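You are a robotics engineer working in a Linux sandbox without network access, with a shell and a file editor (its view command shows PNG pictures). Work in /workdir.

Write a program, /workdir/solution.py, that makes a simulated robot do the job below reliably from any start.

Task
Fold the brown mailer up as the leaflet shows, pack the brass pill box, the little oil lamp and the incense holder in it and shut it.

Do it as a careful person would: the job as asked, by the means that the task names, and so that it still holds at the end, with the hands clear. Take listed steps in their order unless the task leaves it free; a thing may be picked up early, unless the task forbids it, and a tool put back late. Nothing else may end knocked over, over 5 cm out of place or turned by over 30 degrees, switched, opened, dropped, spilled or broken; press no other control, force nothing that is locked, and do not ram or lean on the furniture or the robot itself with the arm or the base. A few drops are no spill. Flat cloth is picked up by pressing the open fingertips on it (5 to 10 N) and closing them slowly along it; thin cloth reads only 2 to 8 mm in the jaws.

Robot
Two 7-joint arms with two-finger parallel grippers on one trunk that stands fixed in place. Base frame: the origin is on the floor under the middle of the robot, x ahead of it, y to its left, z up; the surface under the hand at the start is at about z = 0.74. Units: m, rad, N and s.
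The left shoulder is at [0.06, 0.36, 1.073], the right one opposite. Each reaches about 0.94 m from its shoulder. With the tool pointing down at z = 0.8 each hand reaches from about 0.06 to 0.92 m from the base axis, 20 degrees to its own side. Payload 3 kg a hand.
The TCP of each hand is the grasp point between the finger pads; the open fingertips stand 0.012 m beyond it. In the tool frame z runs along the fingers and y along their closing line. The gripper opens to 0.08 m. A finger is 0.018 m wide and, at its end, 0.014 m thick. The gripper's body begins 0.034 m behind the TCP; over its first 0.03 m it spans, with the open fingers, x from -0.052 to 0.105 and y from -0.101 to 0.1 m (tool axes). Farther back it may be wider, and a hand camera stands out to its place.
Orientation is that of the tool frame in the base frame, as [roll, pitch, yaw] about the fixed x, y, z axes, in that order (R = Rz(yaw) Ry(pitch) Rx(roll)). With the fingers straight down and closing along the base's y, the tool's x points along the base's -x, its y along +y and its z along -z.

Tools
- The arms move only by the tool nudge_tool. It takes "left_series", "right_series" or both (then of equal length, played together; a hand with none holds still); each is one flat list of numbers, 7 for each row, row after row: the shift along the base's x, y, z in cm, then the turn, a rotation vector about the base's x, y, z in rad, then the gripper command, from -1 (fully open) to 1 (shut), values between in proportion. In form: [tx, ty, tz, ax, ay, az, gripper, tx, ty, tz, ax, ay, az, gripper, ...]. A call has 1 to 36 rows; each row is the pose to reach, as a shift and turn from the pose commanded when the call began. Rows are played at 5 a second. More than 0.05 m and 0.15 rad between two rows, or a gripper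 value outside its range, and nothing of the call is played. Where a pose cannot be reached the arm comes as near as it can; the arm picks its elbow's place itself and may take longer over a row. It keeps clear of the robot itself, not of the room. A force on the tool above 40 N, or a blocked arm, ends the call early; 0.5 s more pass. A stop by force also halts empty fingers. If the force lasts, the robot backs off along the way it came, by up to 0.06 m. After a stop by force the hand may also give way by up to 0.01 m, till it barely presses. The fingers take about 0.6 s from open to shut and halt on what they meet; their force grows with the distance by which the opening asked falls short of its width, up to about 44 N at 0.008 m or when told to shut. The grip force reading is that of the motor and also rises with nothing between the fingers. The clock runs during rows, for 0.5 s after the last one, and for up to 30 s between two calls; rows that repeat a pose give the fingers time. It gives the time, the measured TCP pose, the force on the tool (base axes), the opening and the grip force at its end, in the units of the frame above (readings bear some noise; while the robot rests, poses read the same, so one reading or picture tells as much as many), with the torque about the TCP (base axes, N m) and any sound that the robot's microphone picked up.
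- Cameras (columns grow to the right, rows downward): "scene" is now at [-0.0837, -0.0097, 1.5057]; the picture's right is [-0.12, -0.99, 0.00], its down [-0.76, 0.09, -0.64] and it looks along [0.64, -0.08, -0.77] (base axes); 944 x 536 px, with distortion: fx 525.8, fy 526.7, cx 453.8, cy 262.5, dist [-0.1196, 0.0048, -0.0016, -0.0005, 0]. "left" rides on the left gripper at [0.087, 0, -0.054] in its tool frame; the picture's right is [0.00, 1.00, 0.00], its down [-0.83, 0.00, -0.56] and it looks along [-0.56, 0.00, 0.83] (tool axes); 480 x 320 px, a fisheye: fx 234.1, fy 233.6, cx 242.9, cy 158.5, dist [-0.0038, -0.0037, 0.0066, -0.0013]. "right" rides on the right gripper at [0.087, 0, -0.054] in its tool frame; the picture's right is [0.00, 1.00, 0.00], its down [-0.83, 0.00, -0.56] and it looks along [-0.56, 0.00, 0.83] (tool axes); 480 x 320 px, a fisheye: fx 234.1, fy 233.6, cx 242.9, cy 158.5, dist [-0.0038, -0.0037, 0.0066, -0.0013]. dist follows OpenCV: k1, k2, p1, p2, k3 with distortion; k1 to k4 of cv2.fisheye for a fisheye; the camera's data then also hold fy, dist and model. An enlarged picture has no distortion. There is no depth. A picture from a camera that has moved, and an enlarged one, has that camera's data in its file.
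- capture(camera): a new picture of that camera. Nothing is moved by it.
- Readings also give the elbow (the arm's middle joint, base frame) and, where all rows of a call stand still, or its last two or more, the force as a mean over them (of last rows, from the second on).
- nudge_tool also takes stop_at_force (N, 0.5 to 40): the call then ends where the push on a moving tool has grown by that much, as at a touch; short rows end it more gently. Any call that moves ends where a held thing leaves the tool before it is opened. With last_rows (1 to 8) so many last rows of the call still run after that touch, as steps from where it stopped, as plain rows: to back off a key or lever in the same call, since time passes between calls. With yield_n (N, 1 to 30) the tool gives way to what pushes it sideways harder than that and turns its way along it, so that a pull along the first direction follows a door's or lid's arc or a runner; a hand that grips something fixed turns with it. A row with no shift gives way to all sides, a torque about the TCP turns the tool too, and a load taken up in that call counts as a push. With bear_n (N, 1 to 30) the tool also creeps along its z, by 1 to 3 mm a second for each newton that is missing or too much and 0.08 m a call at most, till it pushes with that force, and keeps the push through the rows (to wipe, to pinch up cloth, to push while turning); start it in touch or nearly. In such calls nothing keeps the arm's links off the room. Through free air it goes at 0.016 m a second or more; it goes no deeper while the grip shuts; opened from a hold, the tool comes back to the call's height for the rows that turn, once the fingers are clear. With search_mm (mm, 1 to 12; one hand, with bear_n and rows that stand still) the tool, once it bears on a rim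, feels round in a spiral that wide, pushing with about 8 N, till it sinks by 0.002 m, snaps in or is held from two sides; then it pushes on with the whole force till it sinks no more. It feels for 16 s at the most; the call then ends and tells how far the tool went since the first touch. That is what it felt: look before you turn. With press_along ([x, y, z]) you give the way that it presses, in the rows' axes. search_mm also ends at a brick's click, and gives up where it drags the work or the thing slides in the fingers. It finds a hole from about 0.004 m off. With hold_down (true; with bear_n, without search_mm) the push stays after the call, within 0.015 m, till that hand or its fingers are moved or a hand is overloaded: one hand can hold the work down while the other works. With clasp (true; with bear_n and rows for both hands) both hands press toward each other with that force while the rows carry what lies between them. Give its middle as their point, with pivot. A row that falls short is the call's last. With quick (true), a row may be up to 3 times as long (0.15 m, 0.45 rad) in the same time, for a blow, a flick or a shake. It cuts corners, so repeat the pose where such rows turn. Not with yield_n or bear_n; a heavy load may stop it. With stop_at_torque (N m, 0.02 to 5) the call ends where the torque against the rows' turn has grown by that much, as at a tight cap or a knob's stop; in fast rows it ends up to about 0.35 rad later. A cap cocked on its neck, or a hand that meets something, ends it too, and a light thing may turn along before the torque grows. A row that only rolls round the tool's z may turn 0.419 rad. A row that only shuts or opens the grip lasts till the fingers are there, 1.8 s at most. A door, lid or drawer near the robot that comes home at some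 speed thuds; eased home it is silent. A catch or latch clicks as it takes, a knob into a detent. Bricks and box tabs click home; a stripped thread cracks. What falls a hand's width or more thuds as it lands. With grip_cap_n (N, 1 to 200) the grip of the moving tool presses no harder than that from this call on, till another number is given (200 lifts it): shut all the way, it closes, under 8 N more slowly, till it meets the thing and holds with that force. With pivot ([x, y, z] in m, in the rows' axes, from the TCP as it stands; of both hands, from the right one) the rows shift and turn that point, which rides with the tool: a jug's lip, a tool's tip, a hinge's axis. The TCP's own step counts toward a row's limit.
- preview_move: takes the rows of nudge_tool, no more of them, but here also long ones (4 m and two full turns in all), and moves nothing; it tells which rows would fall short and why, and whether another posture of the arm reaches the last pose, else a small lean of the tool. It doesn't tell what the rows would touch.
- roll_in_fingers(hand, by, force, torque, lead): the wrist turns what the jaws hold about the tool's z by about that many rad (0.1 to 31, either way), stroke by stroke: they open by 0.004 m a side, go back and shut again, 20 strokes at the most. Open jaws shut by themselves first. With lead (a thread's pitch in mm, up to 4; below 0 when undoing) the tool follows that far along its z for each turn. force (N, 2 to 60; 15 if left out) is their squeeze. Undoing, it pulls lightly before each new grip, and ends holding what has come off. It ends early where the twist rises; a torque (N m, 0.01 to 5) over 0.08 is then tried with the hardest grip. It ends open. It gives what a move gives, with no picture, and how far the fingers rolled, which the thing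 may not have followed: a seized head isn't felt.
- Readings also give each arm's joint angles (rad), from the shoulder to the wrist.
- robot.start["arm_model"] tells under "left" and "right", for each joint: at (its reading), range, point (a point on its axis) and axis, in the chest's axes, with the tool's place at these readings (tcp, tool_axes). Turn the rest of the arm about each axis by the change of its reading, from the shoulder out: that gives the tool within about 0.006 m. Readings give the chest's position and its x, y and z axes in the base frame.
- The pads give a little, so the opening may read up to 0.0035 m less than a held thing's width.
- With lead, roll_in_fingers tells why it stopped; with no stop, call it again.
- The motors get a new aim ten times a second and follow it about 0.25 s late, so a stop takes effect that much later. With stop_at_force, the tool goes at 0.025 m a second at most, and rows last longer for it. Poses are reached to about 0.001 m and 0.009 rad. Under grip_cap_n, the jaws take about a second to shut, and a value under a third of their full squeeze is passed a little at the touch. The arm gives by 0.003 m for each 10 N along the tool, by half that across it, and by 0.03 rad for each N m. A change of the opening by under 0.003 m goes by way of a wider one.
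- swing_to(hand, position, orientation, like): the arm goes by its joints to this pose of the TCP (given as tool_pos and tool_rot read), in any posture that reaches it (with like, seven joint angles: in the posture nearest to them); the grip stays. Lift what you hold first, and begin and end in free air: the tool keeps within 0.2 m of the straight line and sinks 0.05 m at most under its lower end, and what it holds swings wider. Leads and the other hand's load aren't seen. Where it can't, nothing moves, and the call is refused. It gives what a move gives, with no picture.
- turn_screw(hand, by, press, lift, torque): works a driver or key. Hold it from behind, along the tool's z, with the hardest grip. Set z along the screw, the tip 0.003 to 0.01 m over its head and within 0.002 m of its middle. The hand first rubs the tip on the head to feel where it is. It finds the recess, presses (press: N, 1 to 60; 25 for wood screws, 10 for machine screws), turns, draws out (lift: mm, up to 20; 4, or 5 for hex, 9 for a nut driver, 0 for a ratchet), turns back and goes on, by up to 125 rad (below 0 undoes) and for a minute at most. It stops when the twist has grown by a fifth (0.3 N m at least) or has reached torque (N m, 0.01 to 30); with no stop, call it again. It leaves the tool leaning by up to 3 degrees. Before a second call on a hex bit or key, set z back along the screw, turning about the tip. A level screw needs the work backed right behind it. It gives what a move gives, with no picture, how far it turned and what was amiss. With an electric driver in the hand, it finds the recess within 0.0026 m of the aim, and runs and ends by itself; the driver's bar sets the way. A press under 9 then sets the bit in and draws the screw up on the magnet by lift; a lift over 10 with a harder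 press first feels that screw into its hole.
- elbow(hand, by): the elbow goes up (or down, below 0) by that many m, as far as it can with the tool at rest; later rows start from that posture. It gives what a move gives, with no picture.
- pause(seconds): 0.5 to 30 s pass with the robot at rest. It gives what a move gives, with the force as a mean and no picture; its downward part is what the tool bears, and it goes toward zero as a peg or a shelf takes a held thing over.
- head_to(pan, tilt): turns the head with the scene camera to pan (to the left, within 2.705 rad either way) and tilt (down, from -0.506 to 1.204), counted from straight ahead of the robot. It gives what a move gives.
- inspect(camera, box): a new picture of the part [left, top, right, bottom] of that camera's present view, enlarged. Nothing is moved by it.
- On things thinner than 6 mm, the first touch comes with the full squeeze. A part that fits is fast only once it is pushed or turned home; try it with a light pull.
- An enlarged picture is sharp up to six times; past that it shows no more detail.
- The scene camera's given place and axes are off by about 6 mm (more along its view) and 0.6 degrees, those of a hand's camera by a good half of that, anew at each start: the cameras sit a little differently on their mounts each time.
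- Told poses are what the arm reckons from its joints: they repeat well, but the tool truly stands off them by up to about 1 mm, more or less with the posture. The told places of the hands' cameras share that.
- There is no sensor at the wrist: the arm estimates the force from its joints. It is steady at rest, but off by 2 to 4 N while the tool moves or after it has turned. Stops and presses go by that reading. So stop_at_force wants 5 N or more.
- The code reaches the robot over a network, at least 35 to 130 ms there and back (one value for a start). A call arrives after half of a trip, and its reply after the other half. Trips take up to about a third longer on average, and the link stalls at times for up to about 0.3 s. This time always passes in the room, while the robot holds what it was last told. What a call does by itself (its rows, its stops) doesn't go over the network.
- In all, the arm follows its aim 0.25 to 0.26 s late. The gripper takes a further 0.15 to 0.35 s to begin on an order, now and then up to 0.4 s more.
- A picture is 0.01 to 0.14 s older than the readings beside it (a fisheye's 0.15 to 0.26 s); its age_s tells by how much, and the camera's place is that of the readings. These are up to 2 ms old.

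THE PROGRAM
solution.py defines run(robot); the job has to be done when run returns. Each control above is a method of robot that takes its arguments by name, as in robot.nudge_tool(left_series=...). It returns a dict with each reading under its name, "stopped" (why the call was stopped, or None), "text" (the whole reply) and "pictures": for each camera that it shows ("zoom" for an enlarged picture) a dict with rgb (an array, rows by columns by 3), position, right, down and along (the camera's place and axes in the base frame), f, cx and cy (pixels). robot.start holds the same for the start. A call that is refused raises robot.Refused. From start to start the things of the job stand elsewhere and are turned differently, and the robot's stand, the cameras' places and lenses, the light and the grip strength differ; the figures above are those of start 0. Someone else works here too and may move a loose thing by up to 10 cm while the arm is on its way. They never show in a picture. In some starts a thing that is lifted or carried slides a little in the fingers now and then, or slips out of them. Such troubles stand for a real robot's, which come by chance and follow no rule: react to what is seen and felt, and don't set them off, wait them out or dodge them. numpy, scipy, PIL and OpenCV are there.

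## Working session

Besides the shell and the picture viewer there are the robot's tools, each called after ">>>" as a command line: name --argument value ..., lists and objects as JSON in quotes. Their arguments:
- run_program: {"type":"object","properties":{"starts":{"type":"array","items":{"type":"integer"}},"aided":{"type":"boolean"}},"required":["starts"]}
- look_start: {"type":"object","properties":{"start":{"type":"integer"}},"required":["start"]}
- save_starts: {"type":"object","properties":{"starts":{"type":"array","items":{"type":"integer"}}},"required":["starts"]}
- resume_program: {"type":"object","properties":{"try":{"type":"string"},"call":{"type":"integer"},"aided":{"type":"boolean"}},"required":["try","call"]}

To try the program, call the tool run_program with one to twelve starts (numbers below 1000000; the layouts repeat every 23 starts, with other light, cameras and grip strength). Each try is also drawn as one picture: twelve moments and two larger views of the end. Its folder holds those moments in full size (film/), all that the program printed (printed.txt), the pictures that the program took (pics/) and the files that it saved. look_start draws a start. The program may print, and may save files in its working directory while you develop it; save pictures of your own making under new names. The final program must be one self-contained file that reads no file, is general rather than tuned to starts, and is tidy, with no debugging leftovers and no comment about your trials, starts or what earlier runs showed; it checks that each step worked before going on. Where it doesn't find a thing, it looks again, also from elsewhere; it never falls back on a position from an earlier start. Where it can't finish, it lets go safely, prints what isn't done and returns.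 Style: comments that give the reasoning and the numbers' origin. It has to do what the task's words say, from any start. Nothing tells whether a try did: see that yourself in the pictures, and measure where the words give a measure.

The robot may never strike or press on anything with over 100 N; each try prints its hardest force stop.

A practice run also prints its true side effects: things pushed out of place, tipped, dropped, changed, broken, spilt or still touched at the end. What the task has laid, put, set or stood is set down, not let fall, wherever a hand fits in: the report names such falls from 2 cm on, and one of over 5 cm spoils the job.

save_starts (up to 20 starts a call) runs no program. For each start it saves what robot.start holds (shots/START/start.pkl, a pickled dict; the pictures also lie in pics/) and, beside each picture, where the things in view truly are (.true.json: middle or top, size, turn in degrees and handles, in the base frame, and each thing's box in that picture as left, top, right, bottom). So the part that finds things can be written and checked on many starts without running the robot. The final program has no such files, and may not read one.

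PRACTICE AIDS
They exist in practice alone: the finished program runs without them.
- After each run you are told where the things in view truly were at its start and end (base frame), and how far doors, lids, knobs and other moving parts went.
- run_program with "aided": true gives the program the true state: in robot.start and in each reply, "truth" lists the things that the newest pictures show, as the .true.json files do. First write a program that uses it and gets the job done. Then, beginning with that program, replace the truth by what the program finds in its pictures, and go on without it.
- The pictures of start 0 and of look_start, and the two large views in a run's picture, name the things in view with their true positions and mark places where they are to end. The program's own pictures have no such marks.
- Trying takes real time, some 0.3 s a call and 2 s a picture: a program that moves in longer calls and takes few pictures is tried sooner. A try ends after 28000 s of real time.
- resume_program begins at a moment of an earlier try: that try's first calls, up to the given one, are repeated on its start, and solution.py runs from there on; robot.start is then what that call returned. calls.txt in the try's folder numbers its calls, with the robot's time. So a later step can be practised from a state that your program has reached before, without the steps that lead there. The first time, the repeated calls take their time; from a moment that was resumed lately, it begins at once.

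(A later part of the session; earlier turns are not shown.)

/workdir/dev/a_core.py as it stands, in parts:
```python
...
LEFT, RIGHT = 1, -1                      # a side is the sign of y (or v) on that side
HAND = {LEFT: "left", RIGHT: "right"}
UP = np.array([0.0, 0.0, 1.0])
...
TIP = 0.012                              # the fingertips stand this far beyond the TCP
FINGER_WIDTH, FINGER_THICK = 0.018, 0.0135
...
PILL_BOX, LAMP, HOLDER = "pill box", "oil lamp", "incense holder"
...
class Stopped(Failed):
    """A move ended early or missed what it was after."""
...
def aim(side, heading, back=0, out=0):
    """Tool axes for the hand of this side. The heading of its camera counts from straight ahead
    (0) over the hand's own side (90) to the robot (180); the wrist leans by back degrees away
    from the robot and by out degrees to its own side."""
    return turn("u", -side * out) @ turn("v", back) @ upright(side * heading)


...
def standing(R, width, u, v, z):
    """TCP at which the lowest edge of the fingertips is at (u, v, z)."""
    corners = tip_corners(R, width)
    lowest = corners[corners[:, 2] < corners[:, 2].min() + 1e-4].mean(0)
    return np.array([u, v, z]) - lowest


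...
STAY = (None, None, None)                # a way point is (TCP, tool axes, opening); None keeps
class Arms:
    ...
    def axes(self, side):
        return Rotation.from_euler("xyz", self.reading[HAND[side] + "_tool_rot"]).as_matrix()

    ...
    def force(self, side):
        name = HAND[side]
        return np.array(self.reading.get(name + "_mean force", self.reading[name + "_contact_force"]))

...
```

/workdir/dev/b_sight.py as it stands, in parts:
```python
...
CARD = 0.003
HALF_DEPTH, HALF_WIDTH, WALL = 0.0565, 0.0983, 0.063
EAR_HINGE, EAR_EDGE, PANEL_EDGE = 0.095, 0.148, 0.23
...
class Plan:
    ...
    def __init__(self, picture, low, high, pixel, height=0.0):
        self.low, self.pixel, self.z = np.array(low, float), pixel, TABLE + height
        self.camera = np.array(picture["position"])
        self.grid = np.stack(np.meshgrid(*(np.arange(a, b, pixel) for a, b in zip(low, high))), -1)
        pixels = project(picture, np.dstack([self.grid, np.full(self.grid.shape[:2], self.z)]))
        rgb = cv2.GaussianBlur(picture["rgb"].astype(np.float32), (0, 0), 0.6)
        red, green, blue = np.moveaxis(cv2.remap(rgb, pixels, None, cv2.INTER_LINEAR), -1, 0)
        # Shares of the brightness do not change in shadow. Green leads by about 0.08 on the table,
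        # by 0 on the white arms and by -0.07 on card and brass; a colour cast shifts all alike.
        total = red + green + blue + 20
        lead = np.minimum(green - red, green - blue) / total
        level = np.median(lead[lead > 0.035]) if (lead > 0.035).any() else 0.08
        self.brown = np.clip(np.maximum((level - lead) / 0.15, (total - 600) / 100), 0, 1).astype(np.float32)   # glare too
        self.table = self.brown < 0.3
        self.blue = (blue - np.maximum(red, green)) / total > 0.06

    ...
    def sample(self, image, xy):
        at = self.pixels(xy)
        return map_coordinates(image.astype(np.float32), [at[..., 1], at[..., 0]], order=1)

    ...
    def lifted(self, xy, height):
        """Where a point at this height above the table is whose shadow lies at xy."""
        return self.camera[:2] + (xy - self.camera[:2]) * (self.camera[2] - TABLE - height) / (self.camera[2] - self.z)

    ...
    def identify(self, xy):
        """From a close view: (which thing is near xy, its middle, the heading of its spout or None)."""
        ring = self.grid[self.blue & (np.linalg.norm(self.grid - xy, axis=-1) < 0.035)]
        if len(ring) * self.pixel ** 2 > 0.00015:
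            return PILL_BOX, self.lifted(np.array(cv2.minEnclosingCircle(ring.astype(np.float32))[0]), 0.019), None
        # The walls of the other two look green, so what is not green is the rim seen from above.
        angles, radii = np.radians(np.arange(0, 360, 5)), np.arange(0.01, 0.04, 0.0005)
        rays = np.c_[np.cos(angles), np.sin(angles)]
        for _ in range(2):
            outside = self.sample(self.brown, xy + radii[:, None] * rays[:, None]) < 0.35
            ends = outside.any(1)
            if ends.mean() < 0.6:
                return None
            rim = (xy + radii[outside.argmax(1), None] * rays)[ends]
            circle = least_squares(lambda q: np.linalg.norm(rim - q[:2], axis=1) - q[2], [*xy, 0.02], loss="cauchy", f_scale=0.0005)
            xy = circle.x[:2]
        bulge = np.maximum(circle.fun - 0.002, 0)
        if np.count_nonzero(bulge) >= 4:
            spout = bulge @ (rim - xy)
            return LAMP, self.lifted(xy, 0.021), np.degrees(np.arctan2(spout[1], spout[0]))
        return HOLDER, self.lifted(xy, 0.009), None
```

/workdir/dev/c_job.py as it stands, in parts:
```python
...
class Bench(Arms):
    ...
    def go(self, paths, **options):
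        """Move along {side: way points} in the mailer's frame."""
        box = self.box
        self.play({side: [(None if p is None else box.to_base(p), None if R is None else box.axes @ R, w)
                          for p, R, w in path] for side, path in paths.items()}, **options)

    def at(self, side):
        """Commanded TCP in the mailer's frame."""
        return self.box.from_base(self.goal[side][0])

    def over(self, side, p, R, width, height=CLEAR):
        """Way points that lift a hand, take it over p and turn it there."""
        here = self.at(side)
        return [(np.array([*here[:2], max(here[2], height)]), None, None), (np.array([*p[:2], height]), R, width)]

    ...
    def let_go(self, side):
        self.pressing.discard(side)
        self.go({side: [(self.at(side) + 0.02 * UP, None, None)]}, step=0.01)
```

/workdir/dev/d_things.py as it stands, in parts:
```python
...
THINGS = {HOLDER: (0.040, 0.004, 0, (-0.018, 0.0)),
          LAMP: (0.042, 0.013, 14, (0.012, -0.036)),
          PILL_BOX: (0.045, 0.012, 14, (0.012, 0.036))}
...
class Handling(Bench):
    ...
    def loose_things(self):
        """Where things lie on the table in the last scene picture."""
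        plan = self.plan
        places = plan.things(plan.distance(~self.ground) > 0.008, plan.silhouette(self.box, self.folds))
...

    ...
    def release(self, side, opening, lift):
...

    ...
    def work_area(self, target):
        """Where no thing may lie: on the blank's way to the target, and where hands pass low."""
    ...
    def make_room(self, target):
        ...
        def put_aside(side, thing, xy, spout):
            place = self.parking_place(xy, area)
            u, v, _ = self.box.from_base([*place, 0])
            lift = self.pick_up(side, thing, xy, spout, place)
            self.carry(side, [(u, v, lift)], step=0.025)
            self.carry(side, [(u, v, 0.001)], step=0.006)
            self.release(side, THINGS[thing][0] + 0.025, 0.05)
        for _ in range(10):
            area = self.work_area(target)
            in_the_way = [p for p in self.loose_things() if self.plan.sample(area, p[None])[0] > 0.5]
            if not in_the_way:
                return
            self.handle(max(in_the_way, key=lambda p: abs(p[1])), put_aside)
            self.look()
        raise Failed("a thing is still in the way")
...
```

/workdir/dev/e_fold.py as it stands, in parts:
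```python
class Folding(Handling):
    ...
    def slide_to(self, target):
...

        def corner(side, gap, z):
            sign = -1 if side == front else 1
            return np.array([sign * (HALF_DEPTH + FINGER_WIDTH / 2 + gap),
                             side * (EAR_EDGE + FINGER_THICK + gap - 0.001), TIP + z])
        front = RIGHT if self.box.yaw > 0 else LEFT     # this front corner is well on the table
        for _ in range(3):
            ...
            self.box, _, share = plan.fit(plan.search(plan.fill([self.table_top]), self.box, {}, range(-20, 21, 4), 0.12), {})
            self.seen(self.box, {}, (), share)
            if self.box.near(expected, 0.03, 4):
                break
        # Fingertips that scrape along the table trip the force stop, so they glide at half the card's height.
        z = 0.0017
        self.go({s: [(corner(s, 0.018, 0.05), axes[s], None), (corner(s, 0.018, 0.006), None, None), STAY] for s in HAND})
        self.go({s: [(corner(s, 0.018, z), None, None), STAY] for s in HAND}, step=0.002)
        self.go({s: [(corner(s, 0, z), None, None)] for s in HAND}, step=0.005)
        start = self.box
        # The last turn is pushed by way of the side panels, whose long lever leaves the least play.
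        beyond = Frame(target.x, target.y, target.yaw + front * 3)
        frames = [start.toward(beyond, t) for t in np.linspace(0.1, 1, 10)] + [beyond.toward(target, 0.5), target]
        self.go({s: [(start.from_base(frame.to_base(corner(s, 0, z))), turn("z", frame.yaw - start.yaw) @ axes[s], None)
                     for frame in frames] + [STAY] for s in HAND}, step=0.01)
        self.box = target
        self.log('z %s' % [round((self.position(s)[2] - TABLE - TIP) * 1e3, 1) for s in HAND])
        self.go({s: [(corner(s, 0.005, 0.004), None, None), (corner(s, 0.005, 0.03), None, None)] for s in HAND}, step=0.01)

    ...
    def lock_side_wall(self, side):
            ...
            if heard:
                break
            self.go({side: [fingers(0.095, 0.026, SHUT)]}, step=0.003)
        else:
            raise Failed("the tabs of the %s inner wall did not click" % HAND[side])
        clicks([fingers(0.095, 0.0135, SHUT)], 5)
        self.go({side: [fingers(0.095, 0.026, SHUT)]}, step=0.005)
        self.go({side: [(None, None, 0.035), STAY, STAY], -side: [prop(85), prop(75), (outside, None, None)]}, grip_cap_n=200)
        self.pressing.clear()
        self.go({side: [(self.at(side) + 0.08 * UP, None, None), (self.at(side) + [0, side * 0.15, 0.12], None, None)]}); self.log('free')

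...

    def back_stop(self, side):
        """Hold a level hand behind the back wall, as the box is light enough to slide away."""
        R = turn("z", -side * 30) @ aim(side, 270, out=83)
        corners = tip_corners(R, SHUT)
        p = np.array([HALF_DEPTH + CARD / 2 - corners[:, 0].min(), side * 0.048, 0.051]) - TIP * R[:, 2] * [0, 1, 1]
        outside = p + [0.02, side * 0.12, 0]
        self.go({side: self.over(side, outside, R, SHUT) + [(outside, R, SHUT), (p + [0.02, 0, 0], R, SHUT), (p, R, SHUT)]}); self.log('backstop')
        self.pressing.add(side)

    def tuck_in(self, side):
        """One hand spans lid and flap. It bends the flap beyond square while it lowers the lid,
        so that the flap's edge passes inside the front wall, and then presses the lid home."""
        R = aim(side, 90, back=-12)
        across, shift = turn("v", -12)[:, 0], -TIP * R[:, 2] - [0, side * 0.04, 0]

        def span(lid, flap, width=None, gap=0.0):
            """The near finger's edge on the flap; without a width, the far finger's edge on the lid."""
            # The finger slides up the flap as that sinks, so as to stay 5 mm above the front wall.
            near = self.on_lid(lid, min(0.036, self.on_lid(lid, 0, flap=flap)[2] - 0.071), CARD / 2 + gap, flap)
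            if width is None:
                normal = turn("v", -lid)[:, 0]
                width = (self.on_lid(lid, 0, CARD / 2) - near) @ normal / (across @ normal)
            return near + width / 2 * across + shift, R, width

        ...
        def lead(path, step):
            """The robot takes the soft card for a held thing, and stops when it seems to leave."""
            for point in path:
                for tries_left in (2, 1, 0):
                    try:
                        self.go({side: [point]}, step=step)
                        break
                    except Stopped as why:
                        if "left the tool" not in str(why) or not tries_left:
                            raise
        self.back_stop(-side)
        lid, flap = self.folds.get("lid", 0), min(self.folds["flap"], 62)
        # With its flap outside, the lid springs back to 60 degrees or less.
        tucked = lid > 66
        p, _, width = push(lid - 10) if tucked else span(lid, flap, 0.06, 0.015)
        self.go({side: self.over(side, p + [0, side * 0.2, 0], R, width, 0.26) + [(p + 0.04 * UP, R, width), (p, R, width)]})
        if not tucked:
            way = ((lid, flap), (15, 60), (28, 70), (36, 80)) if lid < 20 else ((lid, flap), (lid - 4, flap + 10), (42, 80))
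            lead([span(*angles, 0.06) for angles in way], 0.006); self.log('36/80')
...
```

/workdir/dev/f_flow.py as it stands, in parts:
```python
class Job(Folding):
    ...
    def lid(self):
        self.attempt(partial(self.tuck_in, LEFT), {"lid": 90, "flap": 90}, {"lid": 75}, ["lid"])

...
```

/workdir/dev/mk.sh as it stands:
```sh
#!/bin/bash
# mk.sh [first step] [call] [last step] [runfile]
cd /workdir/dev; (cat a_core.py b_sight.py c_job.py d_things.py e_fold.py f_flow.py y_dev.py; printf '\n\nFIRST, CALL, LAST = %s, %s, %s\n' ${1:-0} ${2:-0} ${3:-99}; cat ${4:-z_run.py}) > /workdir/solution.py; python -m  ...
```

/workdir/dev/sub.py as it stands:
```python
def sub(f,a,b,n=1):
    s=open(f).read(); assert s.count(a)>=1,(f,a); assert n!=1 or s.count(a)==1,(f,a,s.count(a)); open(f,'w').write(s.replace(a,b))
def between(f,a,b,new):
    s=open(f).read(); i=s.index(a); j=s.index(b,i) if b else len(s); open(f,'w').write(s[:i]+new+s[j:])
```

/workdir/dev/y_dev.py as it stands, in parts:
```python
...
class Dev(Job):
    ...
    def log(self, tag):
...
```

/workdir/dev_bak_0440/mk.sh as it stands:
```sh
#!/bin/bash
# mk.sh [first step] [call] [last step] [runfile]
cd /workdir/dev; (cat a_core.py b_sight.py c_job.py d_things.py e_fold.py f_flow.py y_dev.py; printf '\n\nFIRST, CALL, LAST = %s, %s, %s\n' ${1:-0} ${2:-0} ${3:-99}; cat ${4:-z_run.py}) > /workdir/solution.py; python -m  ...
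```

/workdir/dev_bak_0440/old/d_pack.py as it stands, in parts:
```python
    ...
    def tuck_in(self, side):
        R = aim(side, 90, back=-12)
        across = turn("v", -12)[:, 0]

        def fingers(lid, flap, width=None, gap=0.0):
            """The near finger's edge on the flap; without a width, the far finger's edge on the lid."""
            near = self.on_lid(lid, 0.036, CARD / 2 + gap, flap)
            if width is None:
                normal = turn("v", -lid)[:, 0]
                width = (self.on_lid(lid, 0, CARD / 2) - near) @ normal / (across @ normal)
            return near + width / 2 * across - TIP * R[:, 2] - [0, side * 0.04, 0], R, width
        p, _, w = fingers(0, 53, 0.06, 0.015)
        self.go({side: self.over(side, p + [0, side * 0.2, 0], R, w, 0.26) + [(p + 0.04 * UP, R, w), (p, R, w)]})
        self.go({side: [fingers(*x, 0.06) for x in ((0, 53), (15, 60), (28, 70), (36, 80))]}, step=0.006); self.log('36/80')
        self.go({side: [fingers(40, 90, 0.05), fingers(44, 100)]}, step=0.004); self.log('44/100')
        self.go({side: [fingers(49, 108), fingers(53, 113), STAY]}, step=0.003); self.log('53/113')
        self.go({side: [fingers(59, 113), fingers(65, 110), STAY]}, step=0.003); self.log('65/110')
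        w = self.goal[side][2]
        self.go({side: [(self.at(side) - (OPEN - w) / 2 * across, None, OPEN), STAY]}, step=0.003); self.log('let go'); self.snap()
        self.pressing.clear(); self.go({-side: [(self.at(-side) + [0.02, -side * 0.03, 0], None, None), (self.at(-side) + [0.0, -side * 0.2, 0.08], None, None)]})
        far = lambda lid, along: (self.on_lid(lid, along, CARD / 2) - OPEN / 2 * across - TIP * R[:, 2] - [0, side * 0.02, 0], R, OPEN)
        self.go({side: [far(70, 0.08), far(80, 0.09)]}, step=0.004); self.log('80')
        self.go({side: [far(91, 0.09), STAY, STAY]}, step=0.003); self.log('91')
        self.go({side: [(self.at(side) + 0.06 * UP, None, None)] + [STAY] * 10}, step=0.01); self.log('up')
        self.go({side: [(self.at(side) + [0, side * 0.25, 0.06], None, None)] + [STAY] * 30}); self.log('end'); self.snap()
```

```bash
cd /workdir; for r in runs/055_start* runs/056_start*; do if grep -q "left the tool" $r/log.txt; then echo "## $r"; sed -n '/== shutting/,$p' $r/log.txt | cut -c1-175; fi; done; echo; echo '## ok'; sed -n '/== shutting/,$p' runs/056_start9/log.txt | cut -c1-175
```

```text
## runs/055_start10
== shutting the lid #273
backstop | l F0,0,0 w80 r F4,-3,0 w0 | box 1,-2 y0  #274
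36/80 | l F-1,-3,5 w60 r F1,-4,0 w0 | box 0,-2 y0  lid=37 tf=77 #276
44/102 | l F0,0,5 w44 r F3,-4,-1 w0 | box 2,-2 y0  lid=46 tf=98 #277
51/121 | l F-4,-2,6 w44 r F4,-3,-1 w0 | box 2,-2 y0  lid=52 tf=117 #278
72/113 | l F1,0,6 w56 r F2,-1,-2 w0 | box -4,-2 y0  lid=66 tf=120 #279
let go | l F1,0,4 w80 r F1,-1,-2 w0 | box -6,-2 y-1  tf=104 #280
95 | l F-4,1,10 w80 r F3,-2,0 w0 | box -6,-2 y-1  lid=91 tf=88 #281
up | l F-1,0,1 w80 r F3,-3,-1 w0 | box -6,-2 y-1  #282
seen 0.423,0.011,-8.6 share 0.89 err -0.4,-0.3,-0.6 #285 q [0.5, -1.0, 0.8, -1.3]
from left {'lid': 90} | l F0,-3,1 w80 r F1,-1,-1 w80 | box 0,0 y1  #287
end | l F0,-3,1 w80 r F1,-1,-1 w80 | box 0,0 y1  #287
## runs/055_start21
== shutting the lid #262
backstop | l F1,2,1 w80 r F1,-2,5 w0 | box 2,-1 y-1  #263
36/80 | l F-1,4,7 w60 r F-1,-4,5 w0 | box 2,-2 y-2  lid=37 tf=76 #265
44/102 | l F0,4,8 w44 r F0,-3,6 w0 | box 4,-1 y-1  lid=46 tf=96 #266
51/121 | l F-2,3,8 w43 r F1,-3,5 w0 | box 4,-2 y-1  lid=51 tf=116 #267
!! #268 nudge_tool stopped in row 13 (left hand): the held thing left the tool; the commanded pose is now the measured one []
trying again: stopped in row 13 (left hand): the held thing left the tool; the commanded pose is now the measured one
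seen 0.513,0.004,-11.3 share 0.55 err 12.8,-2.4,-0.3 #273 q [-1.0, 0.6, 0.8, -1.3]
from left {'lid': 54} | l F3,3,3 w80 r F1,-1,2 w77 | box -13,0 y0  lid=35 tf=67 #275
backstop | l F2,4,3 w80 r F1,-4,5 w0 | box -13,0 y0  #276
36/80 | l F2,2,5 w60 r F1,-3,3 w0 | box -4,2 y3  lid=33 tf=93 #278
44/102 | l F1,3,7 w44 r F1,-3,4 w0 | box -1,1 y3  lid=44 tf=103 #279
51/121 | l F-2,4,5 w43 r F1,-3,4 w0 | box 0,1 y3  lid=52 tf=119 #280
72/113 | l F3,4,7 w55 r F2,-3,3 w0 | box -2,2 y2  lid=69 tf=116 #281
let go | l F4,3,7 w80 r F1,-4,2 w0 | box -8,2 y1  tf=103 #282
95 | l F0,4,14 w80 r F1,-4,2 w0 | box -8,2 y1  lid=91 tf=88 #283
up | l F2,3,4 w80 r F2,-3,3 w0 | box -8,2 y1  #284
seen 0.502,0.007,-10.7 share 0.69 err -2.9,0.3,-0.7 #287 q [-0.9, 0.5, 0.8, -1.3]
from left {'lid': 90} | l F2,3,4 w80 r F2,-3,1 w80 | box 3,0 y1  #289
end | l F2,3,4 w80 r F2,-3,1 w80 | box 3,0 y1  #289
## runs/055_start3
== shutting the lid #272
backstop | l F0,-2,0 w80 r F-1,1,6 w0 | box 0,0 y-1  #273
36/80 | l F0,-1,4 w60 r F-1,1,5 w0 | box 0,0 y-1  lid=36 tf=79 #275
44/102 | l F-2,-1,4 w44 r F0,1,5 w0 | box 2,0 y0  lid=45 tf=97 #276
!! #277 nudge_tool stopped in row 8 (left hand): the held thing left the tool; the commanded pose is now the measured one []
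trying again: stopped in row 8 (left hand): the held thing left the tool; the commanded pose is now the measured one
seen 0.538,0.004,2.4 share 0.74 err 0.9,0.1,0.4 #282 q [0.4, -0.9, 0.8, -1.3]
from left {'lid': 30} | l F0,-1,1 w80 r F0,0,0 w80 | box -1,0 y0  lid=24 tf=67 #284
backstop | l F1,-2,0 w80 r F-1,1,5 w0 | box -1,0 y0  #285
36/80 | l F0,-1,2 w60 r F-1,0,5 w0 | box -1,0 y0  lid=38 tf=86 #287
44/102 | l F1,-3,2 w44 r F-1,0,5 w0 | box -2,0 y0  lid=41 tf=106 #288
51/121 | l F0,-1,3 w46 r F-1,1,5 w0 | box -2,1 y0  lid=47 tf=121 #289
72/113 | l F2,-1,5 w55 r F-1,1,4 w0 | box -5,1 y0  lid=67 #290
let go | l F4,-1,5 w80 r F-1,0,5 w0 | box -10,-1 y-1  tf=103 #291
95 | l F-3,2,9 w80 r F-1,0,5 w0 | box -10,-1 y-1  lid=91 tf=88 #292
up | l F0,-1,0 w80 r F-1,0,5 w0 | box -10,-1 y-1  #293
seen 0.529,0.003,1.6 share 1.00 err 0.9,0.2,0.6 #296 q [0.7, -1.2, 0.9, -1.3]
from left {'lid': 90} | l F0,-2,0 w80 r F1,0,1 w80 | box -1,0 y-1  #298
end | l F0,-2,0 w80 r F1,0,1 w80 | box -1,0 y-1  #298
## runs/056_start19
== shutting the lid #267
backstop | l F0,0,1 w80 r F5,9,7 w0 | box 0,-1 y-1  #268
36/80 | l F-1,-1,3 w60 r F3,9,6 w0 | box 0,-1 y-1  lid=36 tf=79 #273
44/102 | l F-3,1,2 w44 r F4,9,6 w0 | box 2,-1 y0  lid=44 tf=99 #275
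72/113 | l F3,0,4 w55 r F2,8,6 w0 | box -1,0 y0  lid=68 tf=117 #280
let go | l F4,0,2 w80 r F2,9,6 w0 | box -8,-1 y-1  fw=88 tf=104 #281
95 | l F-2,0,9 w80 r F2,8,6 w0 | box -8,-1 y-1  lid=91 tf=88 #282
up | l F0,-1,-1 w80 r F1,8,6 w0 | box -8,-1 y-1  #283
seen 0.475,0.004,-1.1 share 1.00 err -0.8,0.7,-0.1 lid=102 #286 q [0.7, -1.2, 0.7, -1.2]
from left {'lid': 90} | l F1,-1,0 w80 r F-1,3,2 w80 | box 1,-1 y0  #288
end | l F1,-1,0 w80 r F-1,3,2 w80 | box 1,-1 y0  #288
## runs/056_start2
== shutting the lid #287
backstop | l F1,1,0 w80 r F0,-2,1 w0 | box 1,0 y-1  #288
36/80 | l F-2,0,3 w60 r F0,-1,0 w0 | box 0,-1 y-1  lid=37 tf=77 #293
44/102 | l F-2,-3,2 w44 r F2,-1,0 w0 | box 2,0 y0  lid=45 tf=98 #295
!! #300 nudge_tool stopped in row 3 (left hand): the held thing left the tool; the commanded pose is now the measured one []
72/113 | l F4,-1,3 w52 r F-1,-1,1 w0 | box -13,0 y0  lid=61 tf=138 #301
let go | l F5,0,3 w80 r F-1,-1,0 w0 | box -14,0 y-1  tf=106 #302
!! #303 nudge_tool stopped in row 11 (left hand): the force on the tool passed its limit at 46 N (the readings are from after the stop); the commanded pose is now the measured
trying again: stopped in row 11 (left hand): the force on the tool passed its limit at 46 N (the readings are from after the stop); the commanded pose is now the measured one
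seen 0.475,0.002,-1.5 share 0.73 err -0.1,0.4,-0.5 lid=78 #308 q [0.7, -1.2, -0.2, -0.2]
from left {'lid': 36} | l F0,1,-2 w80 r F0,0,0 w80 | box 0,0 y0  fw=87 lid=38 tf=73 #310
backstop | l F0,1,-2 w80 r F0,-1,0 w0 | box 0,0 y0  #311
36/80 | l F0,-3,-1 w60 r F0,-1,0 w0 | box 0,0 y0  lid=45 tf=77 #315
44/102 | l F-1,-1,-1 w44 r F1,-1,0 w0 | box 1,0 y0  tf=102 #317
!! #322 nudge_tool stopped in row 3 (left hand): the held thing left the tool; the commanded pose is now the measured one []
72/113 | l F0,-1,3 w55 r F-1,-2,0 w0 | box -8,0 y0  lid=65 tf=126 #323
let go | l F3,0,1 w80 r F-1,-1,1 w0 | box -10,0 y-1  lid=67 tf=102 #324
95 | l F0,1,7 w80 r F-1,-1,1 w0 | box -10,0 y-1  lid=91 tf=88 #325
up | l F0,-1,-3 w80 r F-2,-1,0 w0 | box -10,0 y-1  lid=88 tf=91 #326
swing left [-0.5, -0.2, 0.0, 2.7, 0.0, 0.7, -0.4] 884.7
seen 0.465,0.003,-1.9 share 1.00 err 0.1,0.1,0.1 lid=91 #330 q [-0.5, 0.0, -0.3, -0.2]
from left {'lid': 78} | l F1,-1,-2 w80 r F-1,0,0 w80 | box 0,0 y0  #332
end | l F1,-1,-2 w80 r F-1,0,0 w80 | box 0,0 y0  #332
## runs/056_start7
== shutting the lid #259
backstop | l F0,-1,-1 w80 r F0,-1,8 w0 | box 0,0 y0  #260
36/80 | l F-1,1,2 w60 r F0,-1,10 w0 | box -1,0 y0  lid=36 tf=76 #265
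44/102 | l F-3,0,2 w44 r F2,-1,9 w0 | box 1,0 y0  lid=45 tf=96 #267
!! #272 nudge_tool stopped in row 3 (left hand): the held thing left the tool; the commanded pose is now the measured one []
72/113 | l F-1,-2,5 w55 r F-1,1,11 w0 | box -3,0 y0  lid=67 tf=118 #273
let go | l F2,1,1 w80 r F0,0,10 w0 | box -6,-1 y-1  lid=69 tf=104 #274
95 | l F-1,4,8 w80 r F0,0,8 w0 | box -6,-1 y-1  lid=91 tf=88 #275
up | l F1,2,-1 w80 r F1,0,9 w0 | box -6,-1 y-1  #276
seen 0.441,0.003,-0.1 share 1.00 err -0.2,0.5,-0.1 lid=95 #279 q [0.3, -0.7, 0.9, -1.3]
from left {'lid': 90} | l F0,2,-2 w80 r F-1,0,2 w80 | box 0,-1 y0  #281
end | l F0,2,-2 w80 r F-1,0,2 w80 | box 0,-1 y0  #281

## ok
== shutting the lid #269
backstop | l F0,-1,-3 w80 r F3,2,0 w0 | box -1,2 y1  #270
36/80 | l F-3,1,4 w60 r F3,2,2 w0 | box -1,2 y0  lid=38 tf=73 #275
44/102 | l F-6,1,5 w44 r F4,1,2 w0 | box 1,2 y1  lid=46 tf=97 #277
72/113 | l F-1,0,5 w53 r F4,2,2 w0 | box -5,3 y1  lid=66 tf=124 #282
let go | l F0,-2,1 w80 r F3,3,2 w0 | box -7,3 y0  tf=104 #283
95 | l F-4,2,7 w80 r F3,2,2 w0 | box -8,3 y0  lid=91 tf=88 #284
up | l F-2,1,-2 w80 r F3,1,1 w0 | box -8,3 y0  #285
seen 0.531,-0.002,-1.1 share 0.91 err 1.9,-3.2,-0.1 lid=78 #288 q [0.7, -1.2, -0.4, -0.1]
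from left {'lid': 90} | l F-2,0,0 w80 r F2,-1,2 w80 | box -2,3 y0  #290
end | l F-2,0,0 w80 r F2,-1,2 w80 | box -2,3 y0  #290
```

```bash
cd /workdir/dev; cp -r /workdir/dev /workdir/dev_bak_0600; cat > /tmp/ed.py <<'E'
import sys; sys.path.insert(0,'/workdir/dev')
from sub import *
# identify
sub('b_sight.py','''        self.table = self.brown < 0.3
''','''        self.table, self.red = self.brown < 0.3, red
''')
between('b_sight.py','''        # The walls of the other two look green''',None,'''        # The walls of the other two look green, so what is not green is the rim seen from above.
        # Glare spreads beyond it, so the rim is taken where the red falls most steeply.
        angles, radii = np.radians(np.arange(0, 360, 5)), np.arange(0.012, 0.04, 0.00025)
        rays = np.c_[np.cos(angles), np.sin(angles)]
        for _ in range(2):
            lines = xy + radii[:, None] * rays[:, None]
            outside = self.sample(self.brown, lines) < 0.35
            ends = outside.any(1)
            if ends.mean() < 0.6:
                return None
            drop = self.sample(self.red, lines - 0.001 * rays[:, None]) - self.sample(self.red, lines + 0.001 * rays[:, None])
            drop *= abs(radii - radii[outside.argmax(1), None] + 0.002) < 0.005
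            rim = (xy + radii[drop.argmax(1), None] * rays)[ends]
            circle = least_squares(lambda q: np.linalg.norm(rim - q[:2], axis=1) - q[2], [*xy, 0.02], loss="cauchy", f_scale=0.0005)
            xy = circle.x[:2]
        bulge = np.maximum(circle.fun - 0.002, 0)
        if np.count_nonzero(bulge) >= 4 and circle.x[2] > 0.0205:      # the lamp's radius is 22 mm, the holder's 19
            spout = bulge @ (rim - xy)
            return LAMP, self.lifted(xy, 0.021), np.degrees(np.arctan2(spout[1], spout[0]))
        return HOLDER, self.lifted(xy, 0.009), None
''')
# make_room
sub('d_things.py','''            self.release(side, THINGS[thing][0] + 0.025, 0.05)
        for _ in range(10):
            area = self.work_area(target)
            in_the_way = [p for p in self.loose_things() if self.plan.sample(area, p[None])[0] > 0.5]
''','''            self.release(side, THINGS[thing][0] + 0.025, 0.05)
            parked.append(place)
        parked = []                      # the hands know these places better than the scene camera sees them
        for _ in range(10):
            area = self.work_area(target)
            in_the_way = [p for p in self.loose_things() if self.plan.sample(area, p[None])[0] > 0.5
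                          and all(np.linalg.norm(p - place) > 0.035 for place in parked)]
''')
# slide
sub('e_fold.py','''        def corner(side, gap, z):
            sign = -1 if side == front else 1
            return np.array([sign * (HALF_DEPTH + FINGER_WIDTH / 2 + gap),
                             side * (EAR_EDGE + FINGER_THICK + gap - 0.001), TIP + z])
''','''        def corner(side, gap, z, ear_gap=None):
            sign = -1 if side == front else 1
            return np.array([sign * (HALF_DEPTH + FINGER_WIDTH / 2 + gap),
                             side * (EAR_EDGE + FINGER_THICK + (ear_gap or gap) - 0.001), TIP + z])
''')
sub('e_fold.py','''        self.go({s: [(corner(s, 0, z), None, None)] for s in HAND}, step=0.005)
        start = self.box
''','''        # They close in on the ears first, or they would catch on a step in the side panel's edge.
        self.go({s: [(corner(s, gap, z, ear_gap), None, None) for gap, ear_gap in ((0.018, 0.003), (0, 0.003), (0, 0))] + [STAY]
                 for s in HAND}, step=0.005); self.log('closed')
        if (self.force(LEFT) - self.force(RIGHT)) @ self.box.axes[:, 1] > 22:
            raise Stopped("the fingers are not seated in the blank's corners")
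        start = self.box
''')
# tuck
between('e_fold.py','    def back_stop(self, side):','    def tuck_in(self, side):','''    def steady(self, side):
        """The box is light enough to slide away, so both fingertips of a level hand bear on the
        top of its side wall, just outside of the wing's way."""
        R, width = aim(side, 270, out=85), 0.06
        p = standing(R, width, 0, side * 0.0945, WALL + CARD)
        outside = p + [0, side * 0.1, 0.02]
        self.go({side: self.over(side, outside, R, width) + [(outside, R, width), (p + 0.01 * UP, R, width)]})
        self.go({side: [(p - 0.0025 * UP, R, width), STAY, STAY]}, step=0.003); self.log('backstop')
        self.pressing.add(side)

''')
sub('e_fold.py','self.back_stop(-side)','self.steady(-side)')
sub('e_fold.py','- [0, side * 0.04, 0]\n\n        def span','- [0, side * 0.02, 0]\n\n        def span')
sub('e_fold.py','''        self.pressing.clear()
        self.go({-side: [(self.at(-side) + [0.02, -side * 0.03, 0], None, None), (self.at(-side) + [0.0, -side * 0.2, 0.08], None, None)]})''','''        self.let_go(-side)
        self.go({-side: [(self.at(-side) + [0, -side * 0.15, 0.06], None, None)]})''')
sub('f_flow.py','{"lid": 75}, ["lid"]','{"lid": 80}, ["lid"]')
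E
python /tmp/ed.py && ./mk.sh 9 287 && grep -n "^z \[" ../runs/056_start1/log.txt ../runs/056_start2/log.txt ../runs/056_start7/log.txt ../runs/056_start9/log.txt | cut -c1-160
```

```text
../runs/056_start1/log.txt:8:z [np.float64(2.1), np.float64(3.1)] | l F1,0,-2 w0 r F2,2,3 w0 | box 39,-84 y-12  #23
../runs/056_start1/log.txt:12:z [np.float64(1.1), np.float64(2.0)] | l F-7,16,2 w0 r F7,-16,1 w0 | box 6,7 y0  #32
../runs/056_start1/log.txt:16:z [np.float64(1.2), np.float64(2.3)] | l F-11,15,4 w0 r F6,-15,0 w0 | box 4,6 y0  #42
../runs/056_start1/log.txt:28:z [np.float64(2.7), np.float64(2.5)] | l F-9,18,6 w0 r F8,-17,0 w0 | box 6,6 y0  fw=2 lfe=24 low=5 #74
../runs/056_start1/log.txt:32:z [np.float64(2.5), np.float64(2.0)] | l F5,6,0 w0 r F-3,-5,0 w0 | box 0,1 y0  lbe=26 lfe=27 #84
../runs/056_start2/log.txt:14:z [np.float64(1.6), np.float64(2.1)] | l F0,1,0 w0 r F0,1,1 w0 | box 1,0 y0  #51
../runs/056_start2/log.txt:18:z [np.float64(1.8), np.float64(1.5)] | l F1,3,0 w0 r F-2,-1,1 w0 | box 1,0 y1  #61
../runs/056_start7/log.txt:11:z [np.float64(1.6), np.float64(1.6)] | l F2,2,3 w0 r F2,-3,0 w0 | box -1,0 y0  #37
../runs/056_start7/log.txt:15:z [np.float64(1.2), np.float64(1.4)] | l F3,3,0 w0 r F-3,-2,0 w0 | box -2,0 y1  #47
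../runs/056_start9/log.txt:14:z [np.float64(1.5), np.float64(2.0)] | l F-4,1,1 w0 r F1,-1,1 w0 | box 0,-1 y-1  #47
../runs/056_start9/log.txt:18:z [np.float64(1.6), np.float64(2.1)] | l F-3,1,0 w0 r F1,-1,0 w0 | box 1,0 y0  lfe=2 #57
```

>>> resume_program --try "056_start2" --call 287 --aided true

```text
start 2: the program ran to its end; ended at 855 s after 27 calls; force stops 0; side effects: none; picture: runs/057_start2/film.png
truly, at the start (base frame, m): brown mailer middle [0.559, 0.051, 0.741], turned -92.0 degrees; brass pill box middle [0.521, 0.329, 0.751], turned 59.0 degrees; brown mailer inside top [0.563, 0.051, 0.743], turned -92.0 degrees; little oil lamp middle [0.717, -0.139, 0.75], turned -138.0 degrees; incense holder middle [0.607, -0.264, 0.751], turned -165.0 degrees; brown mailer right inner wall middle [0.553, -0.148, 0.741], turned to 0.0 degrees (shut 90.0, open 0.0); brown mailer left back ear middle [0.649, 0.169, 0.741], turned to 0.0 degrees (shut 90.0, open 0.0); brown mailer left wall top middle [0.563, 0.216, 0.741], turned to 0.0 degrees (shut 90.0, open 0.0); brown mailer left inner wall middle [0.564, 0.25, 0.741], turned to 0.0 degrees (shut 90.0, open 0.0); brown mailer left outer wall middle [0.562, 0.181, 0.741], turned to -0.0 degrees (shut 90.0, open 0.0); brown mailer right wall top middle [0.554, -0.113, 0.741], turned to 0.0 degrees (shut 90.0, open 0.0); brown mailer left lid wing middle [0.736, 0.157, 0.741], turned to 0.0 degrees (shut 90.0, open 0.0); brown mailer right outer wall middle [0.555, -0.079, 0.741], turned to -0.0 degrees (shut 90.0, open 0.0); brown mailer left front ear middle [0.475, 0.174, 0.741], turned to -0.0 degrees (shut 90.0, open 0.0); brown mailer right back ear middle [0.642, -0.071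, 0.741], turned to 0.0 degrees (shut 90.0, open 0.0); brown mailer back wall middle [0.647, 0.049, 0.741], turned to -0.0 degrees (shut 90.0, open 0.0)
truly, at the end (base frame, m): brown mailer left wall top middle [0.488, 0.097, 0.805], turned to 89.2 degrees (shut 90.0, open 0.0); brown mailer left lid wing middle [0.489, 0.088, 0.779], turned to 92.2 degrees (shut 90.0, open 0.0); brown mailer left outer wall middle [0.488, 0.1, 0.773], turned to 89.6 degrees (shut 90.0, open 0.0); brown mailer left inner wall middle [0.488, 0.093, 0.774], turned to 90.2 degrees (shut 90.0, open 0.0); brown mailer lid middle [0.487, 0.002, 0.802], turned to 91.1 degrees (shut 90.0, open 0.0); brown mailer back wall middle [0.543, 0.001, 0.773], turned to 91.2 degrees (shut 90.0, open 0.0); brown mailer front wall middle [0.43, 0.002, 0.773], turned to 88.5 degrees (shut 90.0, open 0.0); lantern column middle [0.612, -0.73, 0.8], turned -90.0 degrees; brown mailer right wall top middle [0.486, -0.094, 0.805], turned to 88.2 degrees (shut 90.0, open 0.0); brown mailer right inner wall middle [0.486, -0.09, 0.774], turned to 91.2 degrees (shut 90.0, open 0.0); brown mailer right outer wall middle [0.486, -0.097, 0.773], turned to 89.6 degrees (shut 90.0, open 0.0); lantern column middle [0.612, -0.78, 0.8], turned -90.0 degrees; lantern column middle [0.612, -0.83, 0.8], turned -90.0 degrees; pierced brass panel middle [0.748, -0.753, 0.799], turned -30.0 degrees; lantern column middle [0.612, -0.88, 0.8], turned -90.0 degrees; column board middle [0.612, -0.855, 0.754], turned -90.0 degrees
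truly, parts that move: brown mailer right inner wall turns from 90 (shut) to 0 (open) degrees: 0 at the start, 0 to 110.2 on the way, 91.2 at the end; brown mailer left back ear turns from 90 (shut) to 0 (open) degrees: 0 at the start, -1.9 to 125.4 on the way, 89.5 at the end; brown mailer left wall top turns from 90 (shut) to 0 (open) degrees: 0 at the start, -0.5 to 98.9 on the way, 89.2 at the end; brown mailer left inner wall turns from 90 (shut) to 0 (open) degrees: 0 at the start, 0 to 104.7 on the way, 90.2 at the end; brown mailer left outer wall turns from 90 (shut) to 0 (open) degrees: -0 at the start, -0 to 90.4 on the way, 89.6 at the end; brown mailer right wall top turns from 90 (shut) to 0 (open) degrees: 0 at the start, -0.1 to 98.2 on the way, 88.2 at the end; brown mailer left lid wing turns from 90 (shut) to 0 (open) degrees: 0 at the start, 0 to 156.1 on the way, 92.2 at the end; brown mailer right outer wall turns from 90 (shut) to 0 (open) degrees: -0 at the start, -0 to 90.4 on the way, 89.6 at the end
done
```

```bash
cd /workdir; cut -c1-175 runs/057_start2/log.txt
```

```text
seen 0.482,-0.008,-1.2 share 0.94 err -10.7,-8.9,-0.2 #289 q [0.6, -1.0, -0.2, -0.2]
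seen 0.493,0.001,-1.0 share 9.00 err 0.0,0.0,0.0 #290 q [0.6, -1.0, -0.2, -0.2]
== shutting the lid #290
backstop | l F0,-1,1 w80 r F-2,-1,9 w60 | box 0,0 y0  bw=90 fw=88 llw=92 lid=2 rbe=90 rfe=90 riw=91 rlw=94 row=90 rwt=88 tf=51 #292
36/80 | l F0,0,2 w60 r F-2,-2,10 w60 | box 1,0 y0  lid=37 tf=76 #297
44/102 | l F-3,-1,2 w44 r F-1,-2,10 w60 | box 1,0 y0  lid=45 tf=101 #299
!! #304 nudge_tool stopped in row 3 (left hand): the held thing left the tool; the commanded pose is now the measured one []
72/113 | l F0,-2,4 w55 r F-1,-2,2 w60 | box -3,1 y1  lid=67 tf=119 #305
let go | l F2,-2,1 w80 r F-1,-2,2 w60 | box -6,1 y0  tf=103 #306
95 | l F-1,0,7 w80 r F-1,-2,2 w60 | box -6,1 y0  lid=91 tf=88 #307
up | l F-1,-1,-2 w80 r F-1,-1,2 w60 | box -6,1 y0  lwt=89 #308
seen 0.487,0.002,-0.3 share 1.00 err 0.3,-0.2,0.7 lid=89 #312 q [0.7, -1.2, -0.3, -0.2]
from left {'lid': 84} | l F1,1,-2 w80 r F0,-1,0 w79 | box 0,0 y-1  lbe=90 lfe=90 liw=90 low=90 #314
end | l F1,1,-2 w80 r F0,-1,0 w79 | box 0,0 y-1  #314
```

```bash
cd /workdir/dev; cat > /tmp/ed.py <<'E'
import sys; sys.path.insert(0,'/workdir/dev')
from sub import *
sub('e_fold.py','''        self.go({side: [(p - 0.0025 * UP, R, width), STAY, STAY]}, step=0.003); self.log('backstop')
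        self.pressing.add(side)
''','''        hold = p - 0.003 * UP, R, width                 # some 12 N
        self.go({side: [hold, STAY, STAY]}, step=0.003); self.log('backstop')
        self.pressing.add(side)
        return hold
''')
sub('e_fold.py','''                        self.go({side: [point]}, step=step)''','''                        self.go({side: [point], -side: [hold]}, step=step)''')
sub('e_fold.py','''        self.steady(-side)''','''        hold = self.steady(-side)''')
E
python /tmp/ed.py && ./mk.sh
```

```text
(no output)
```

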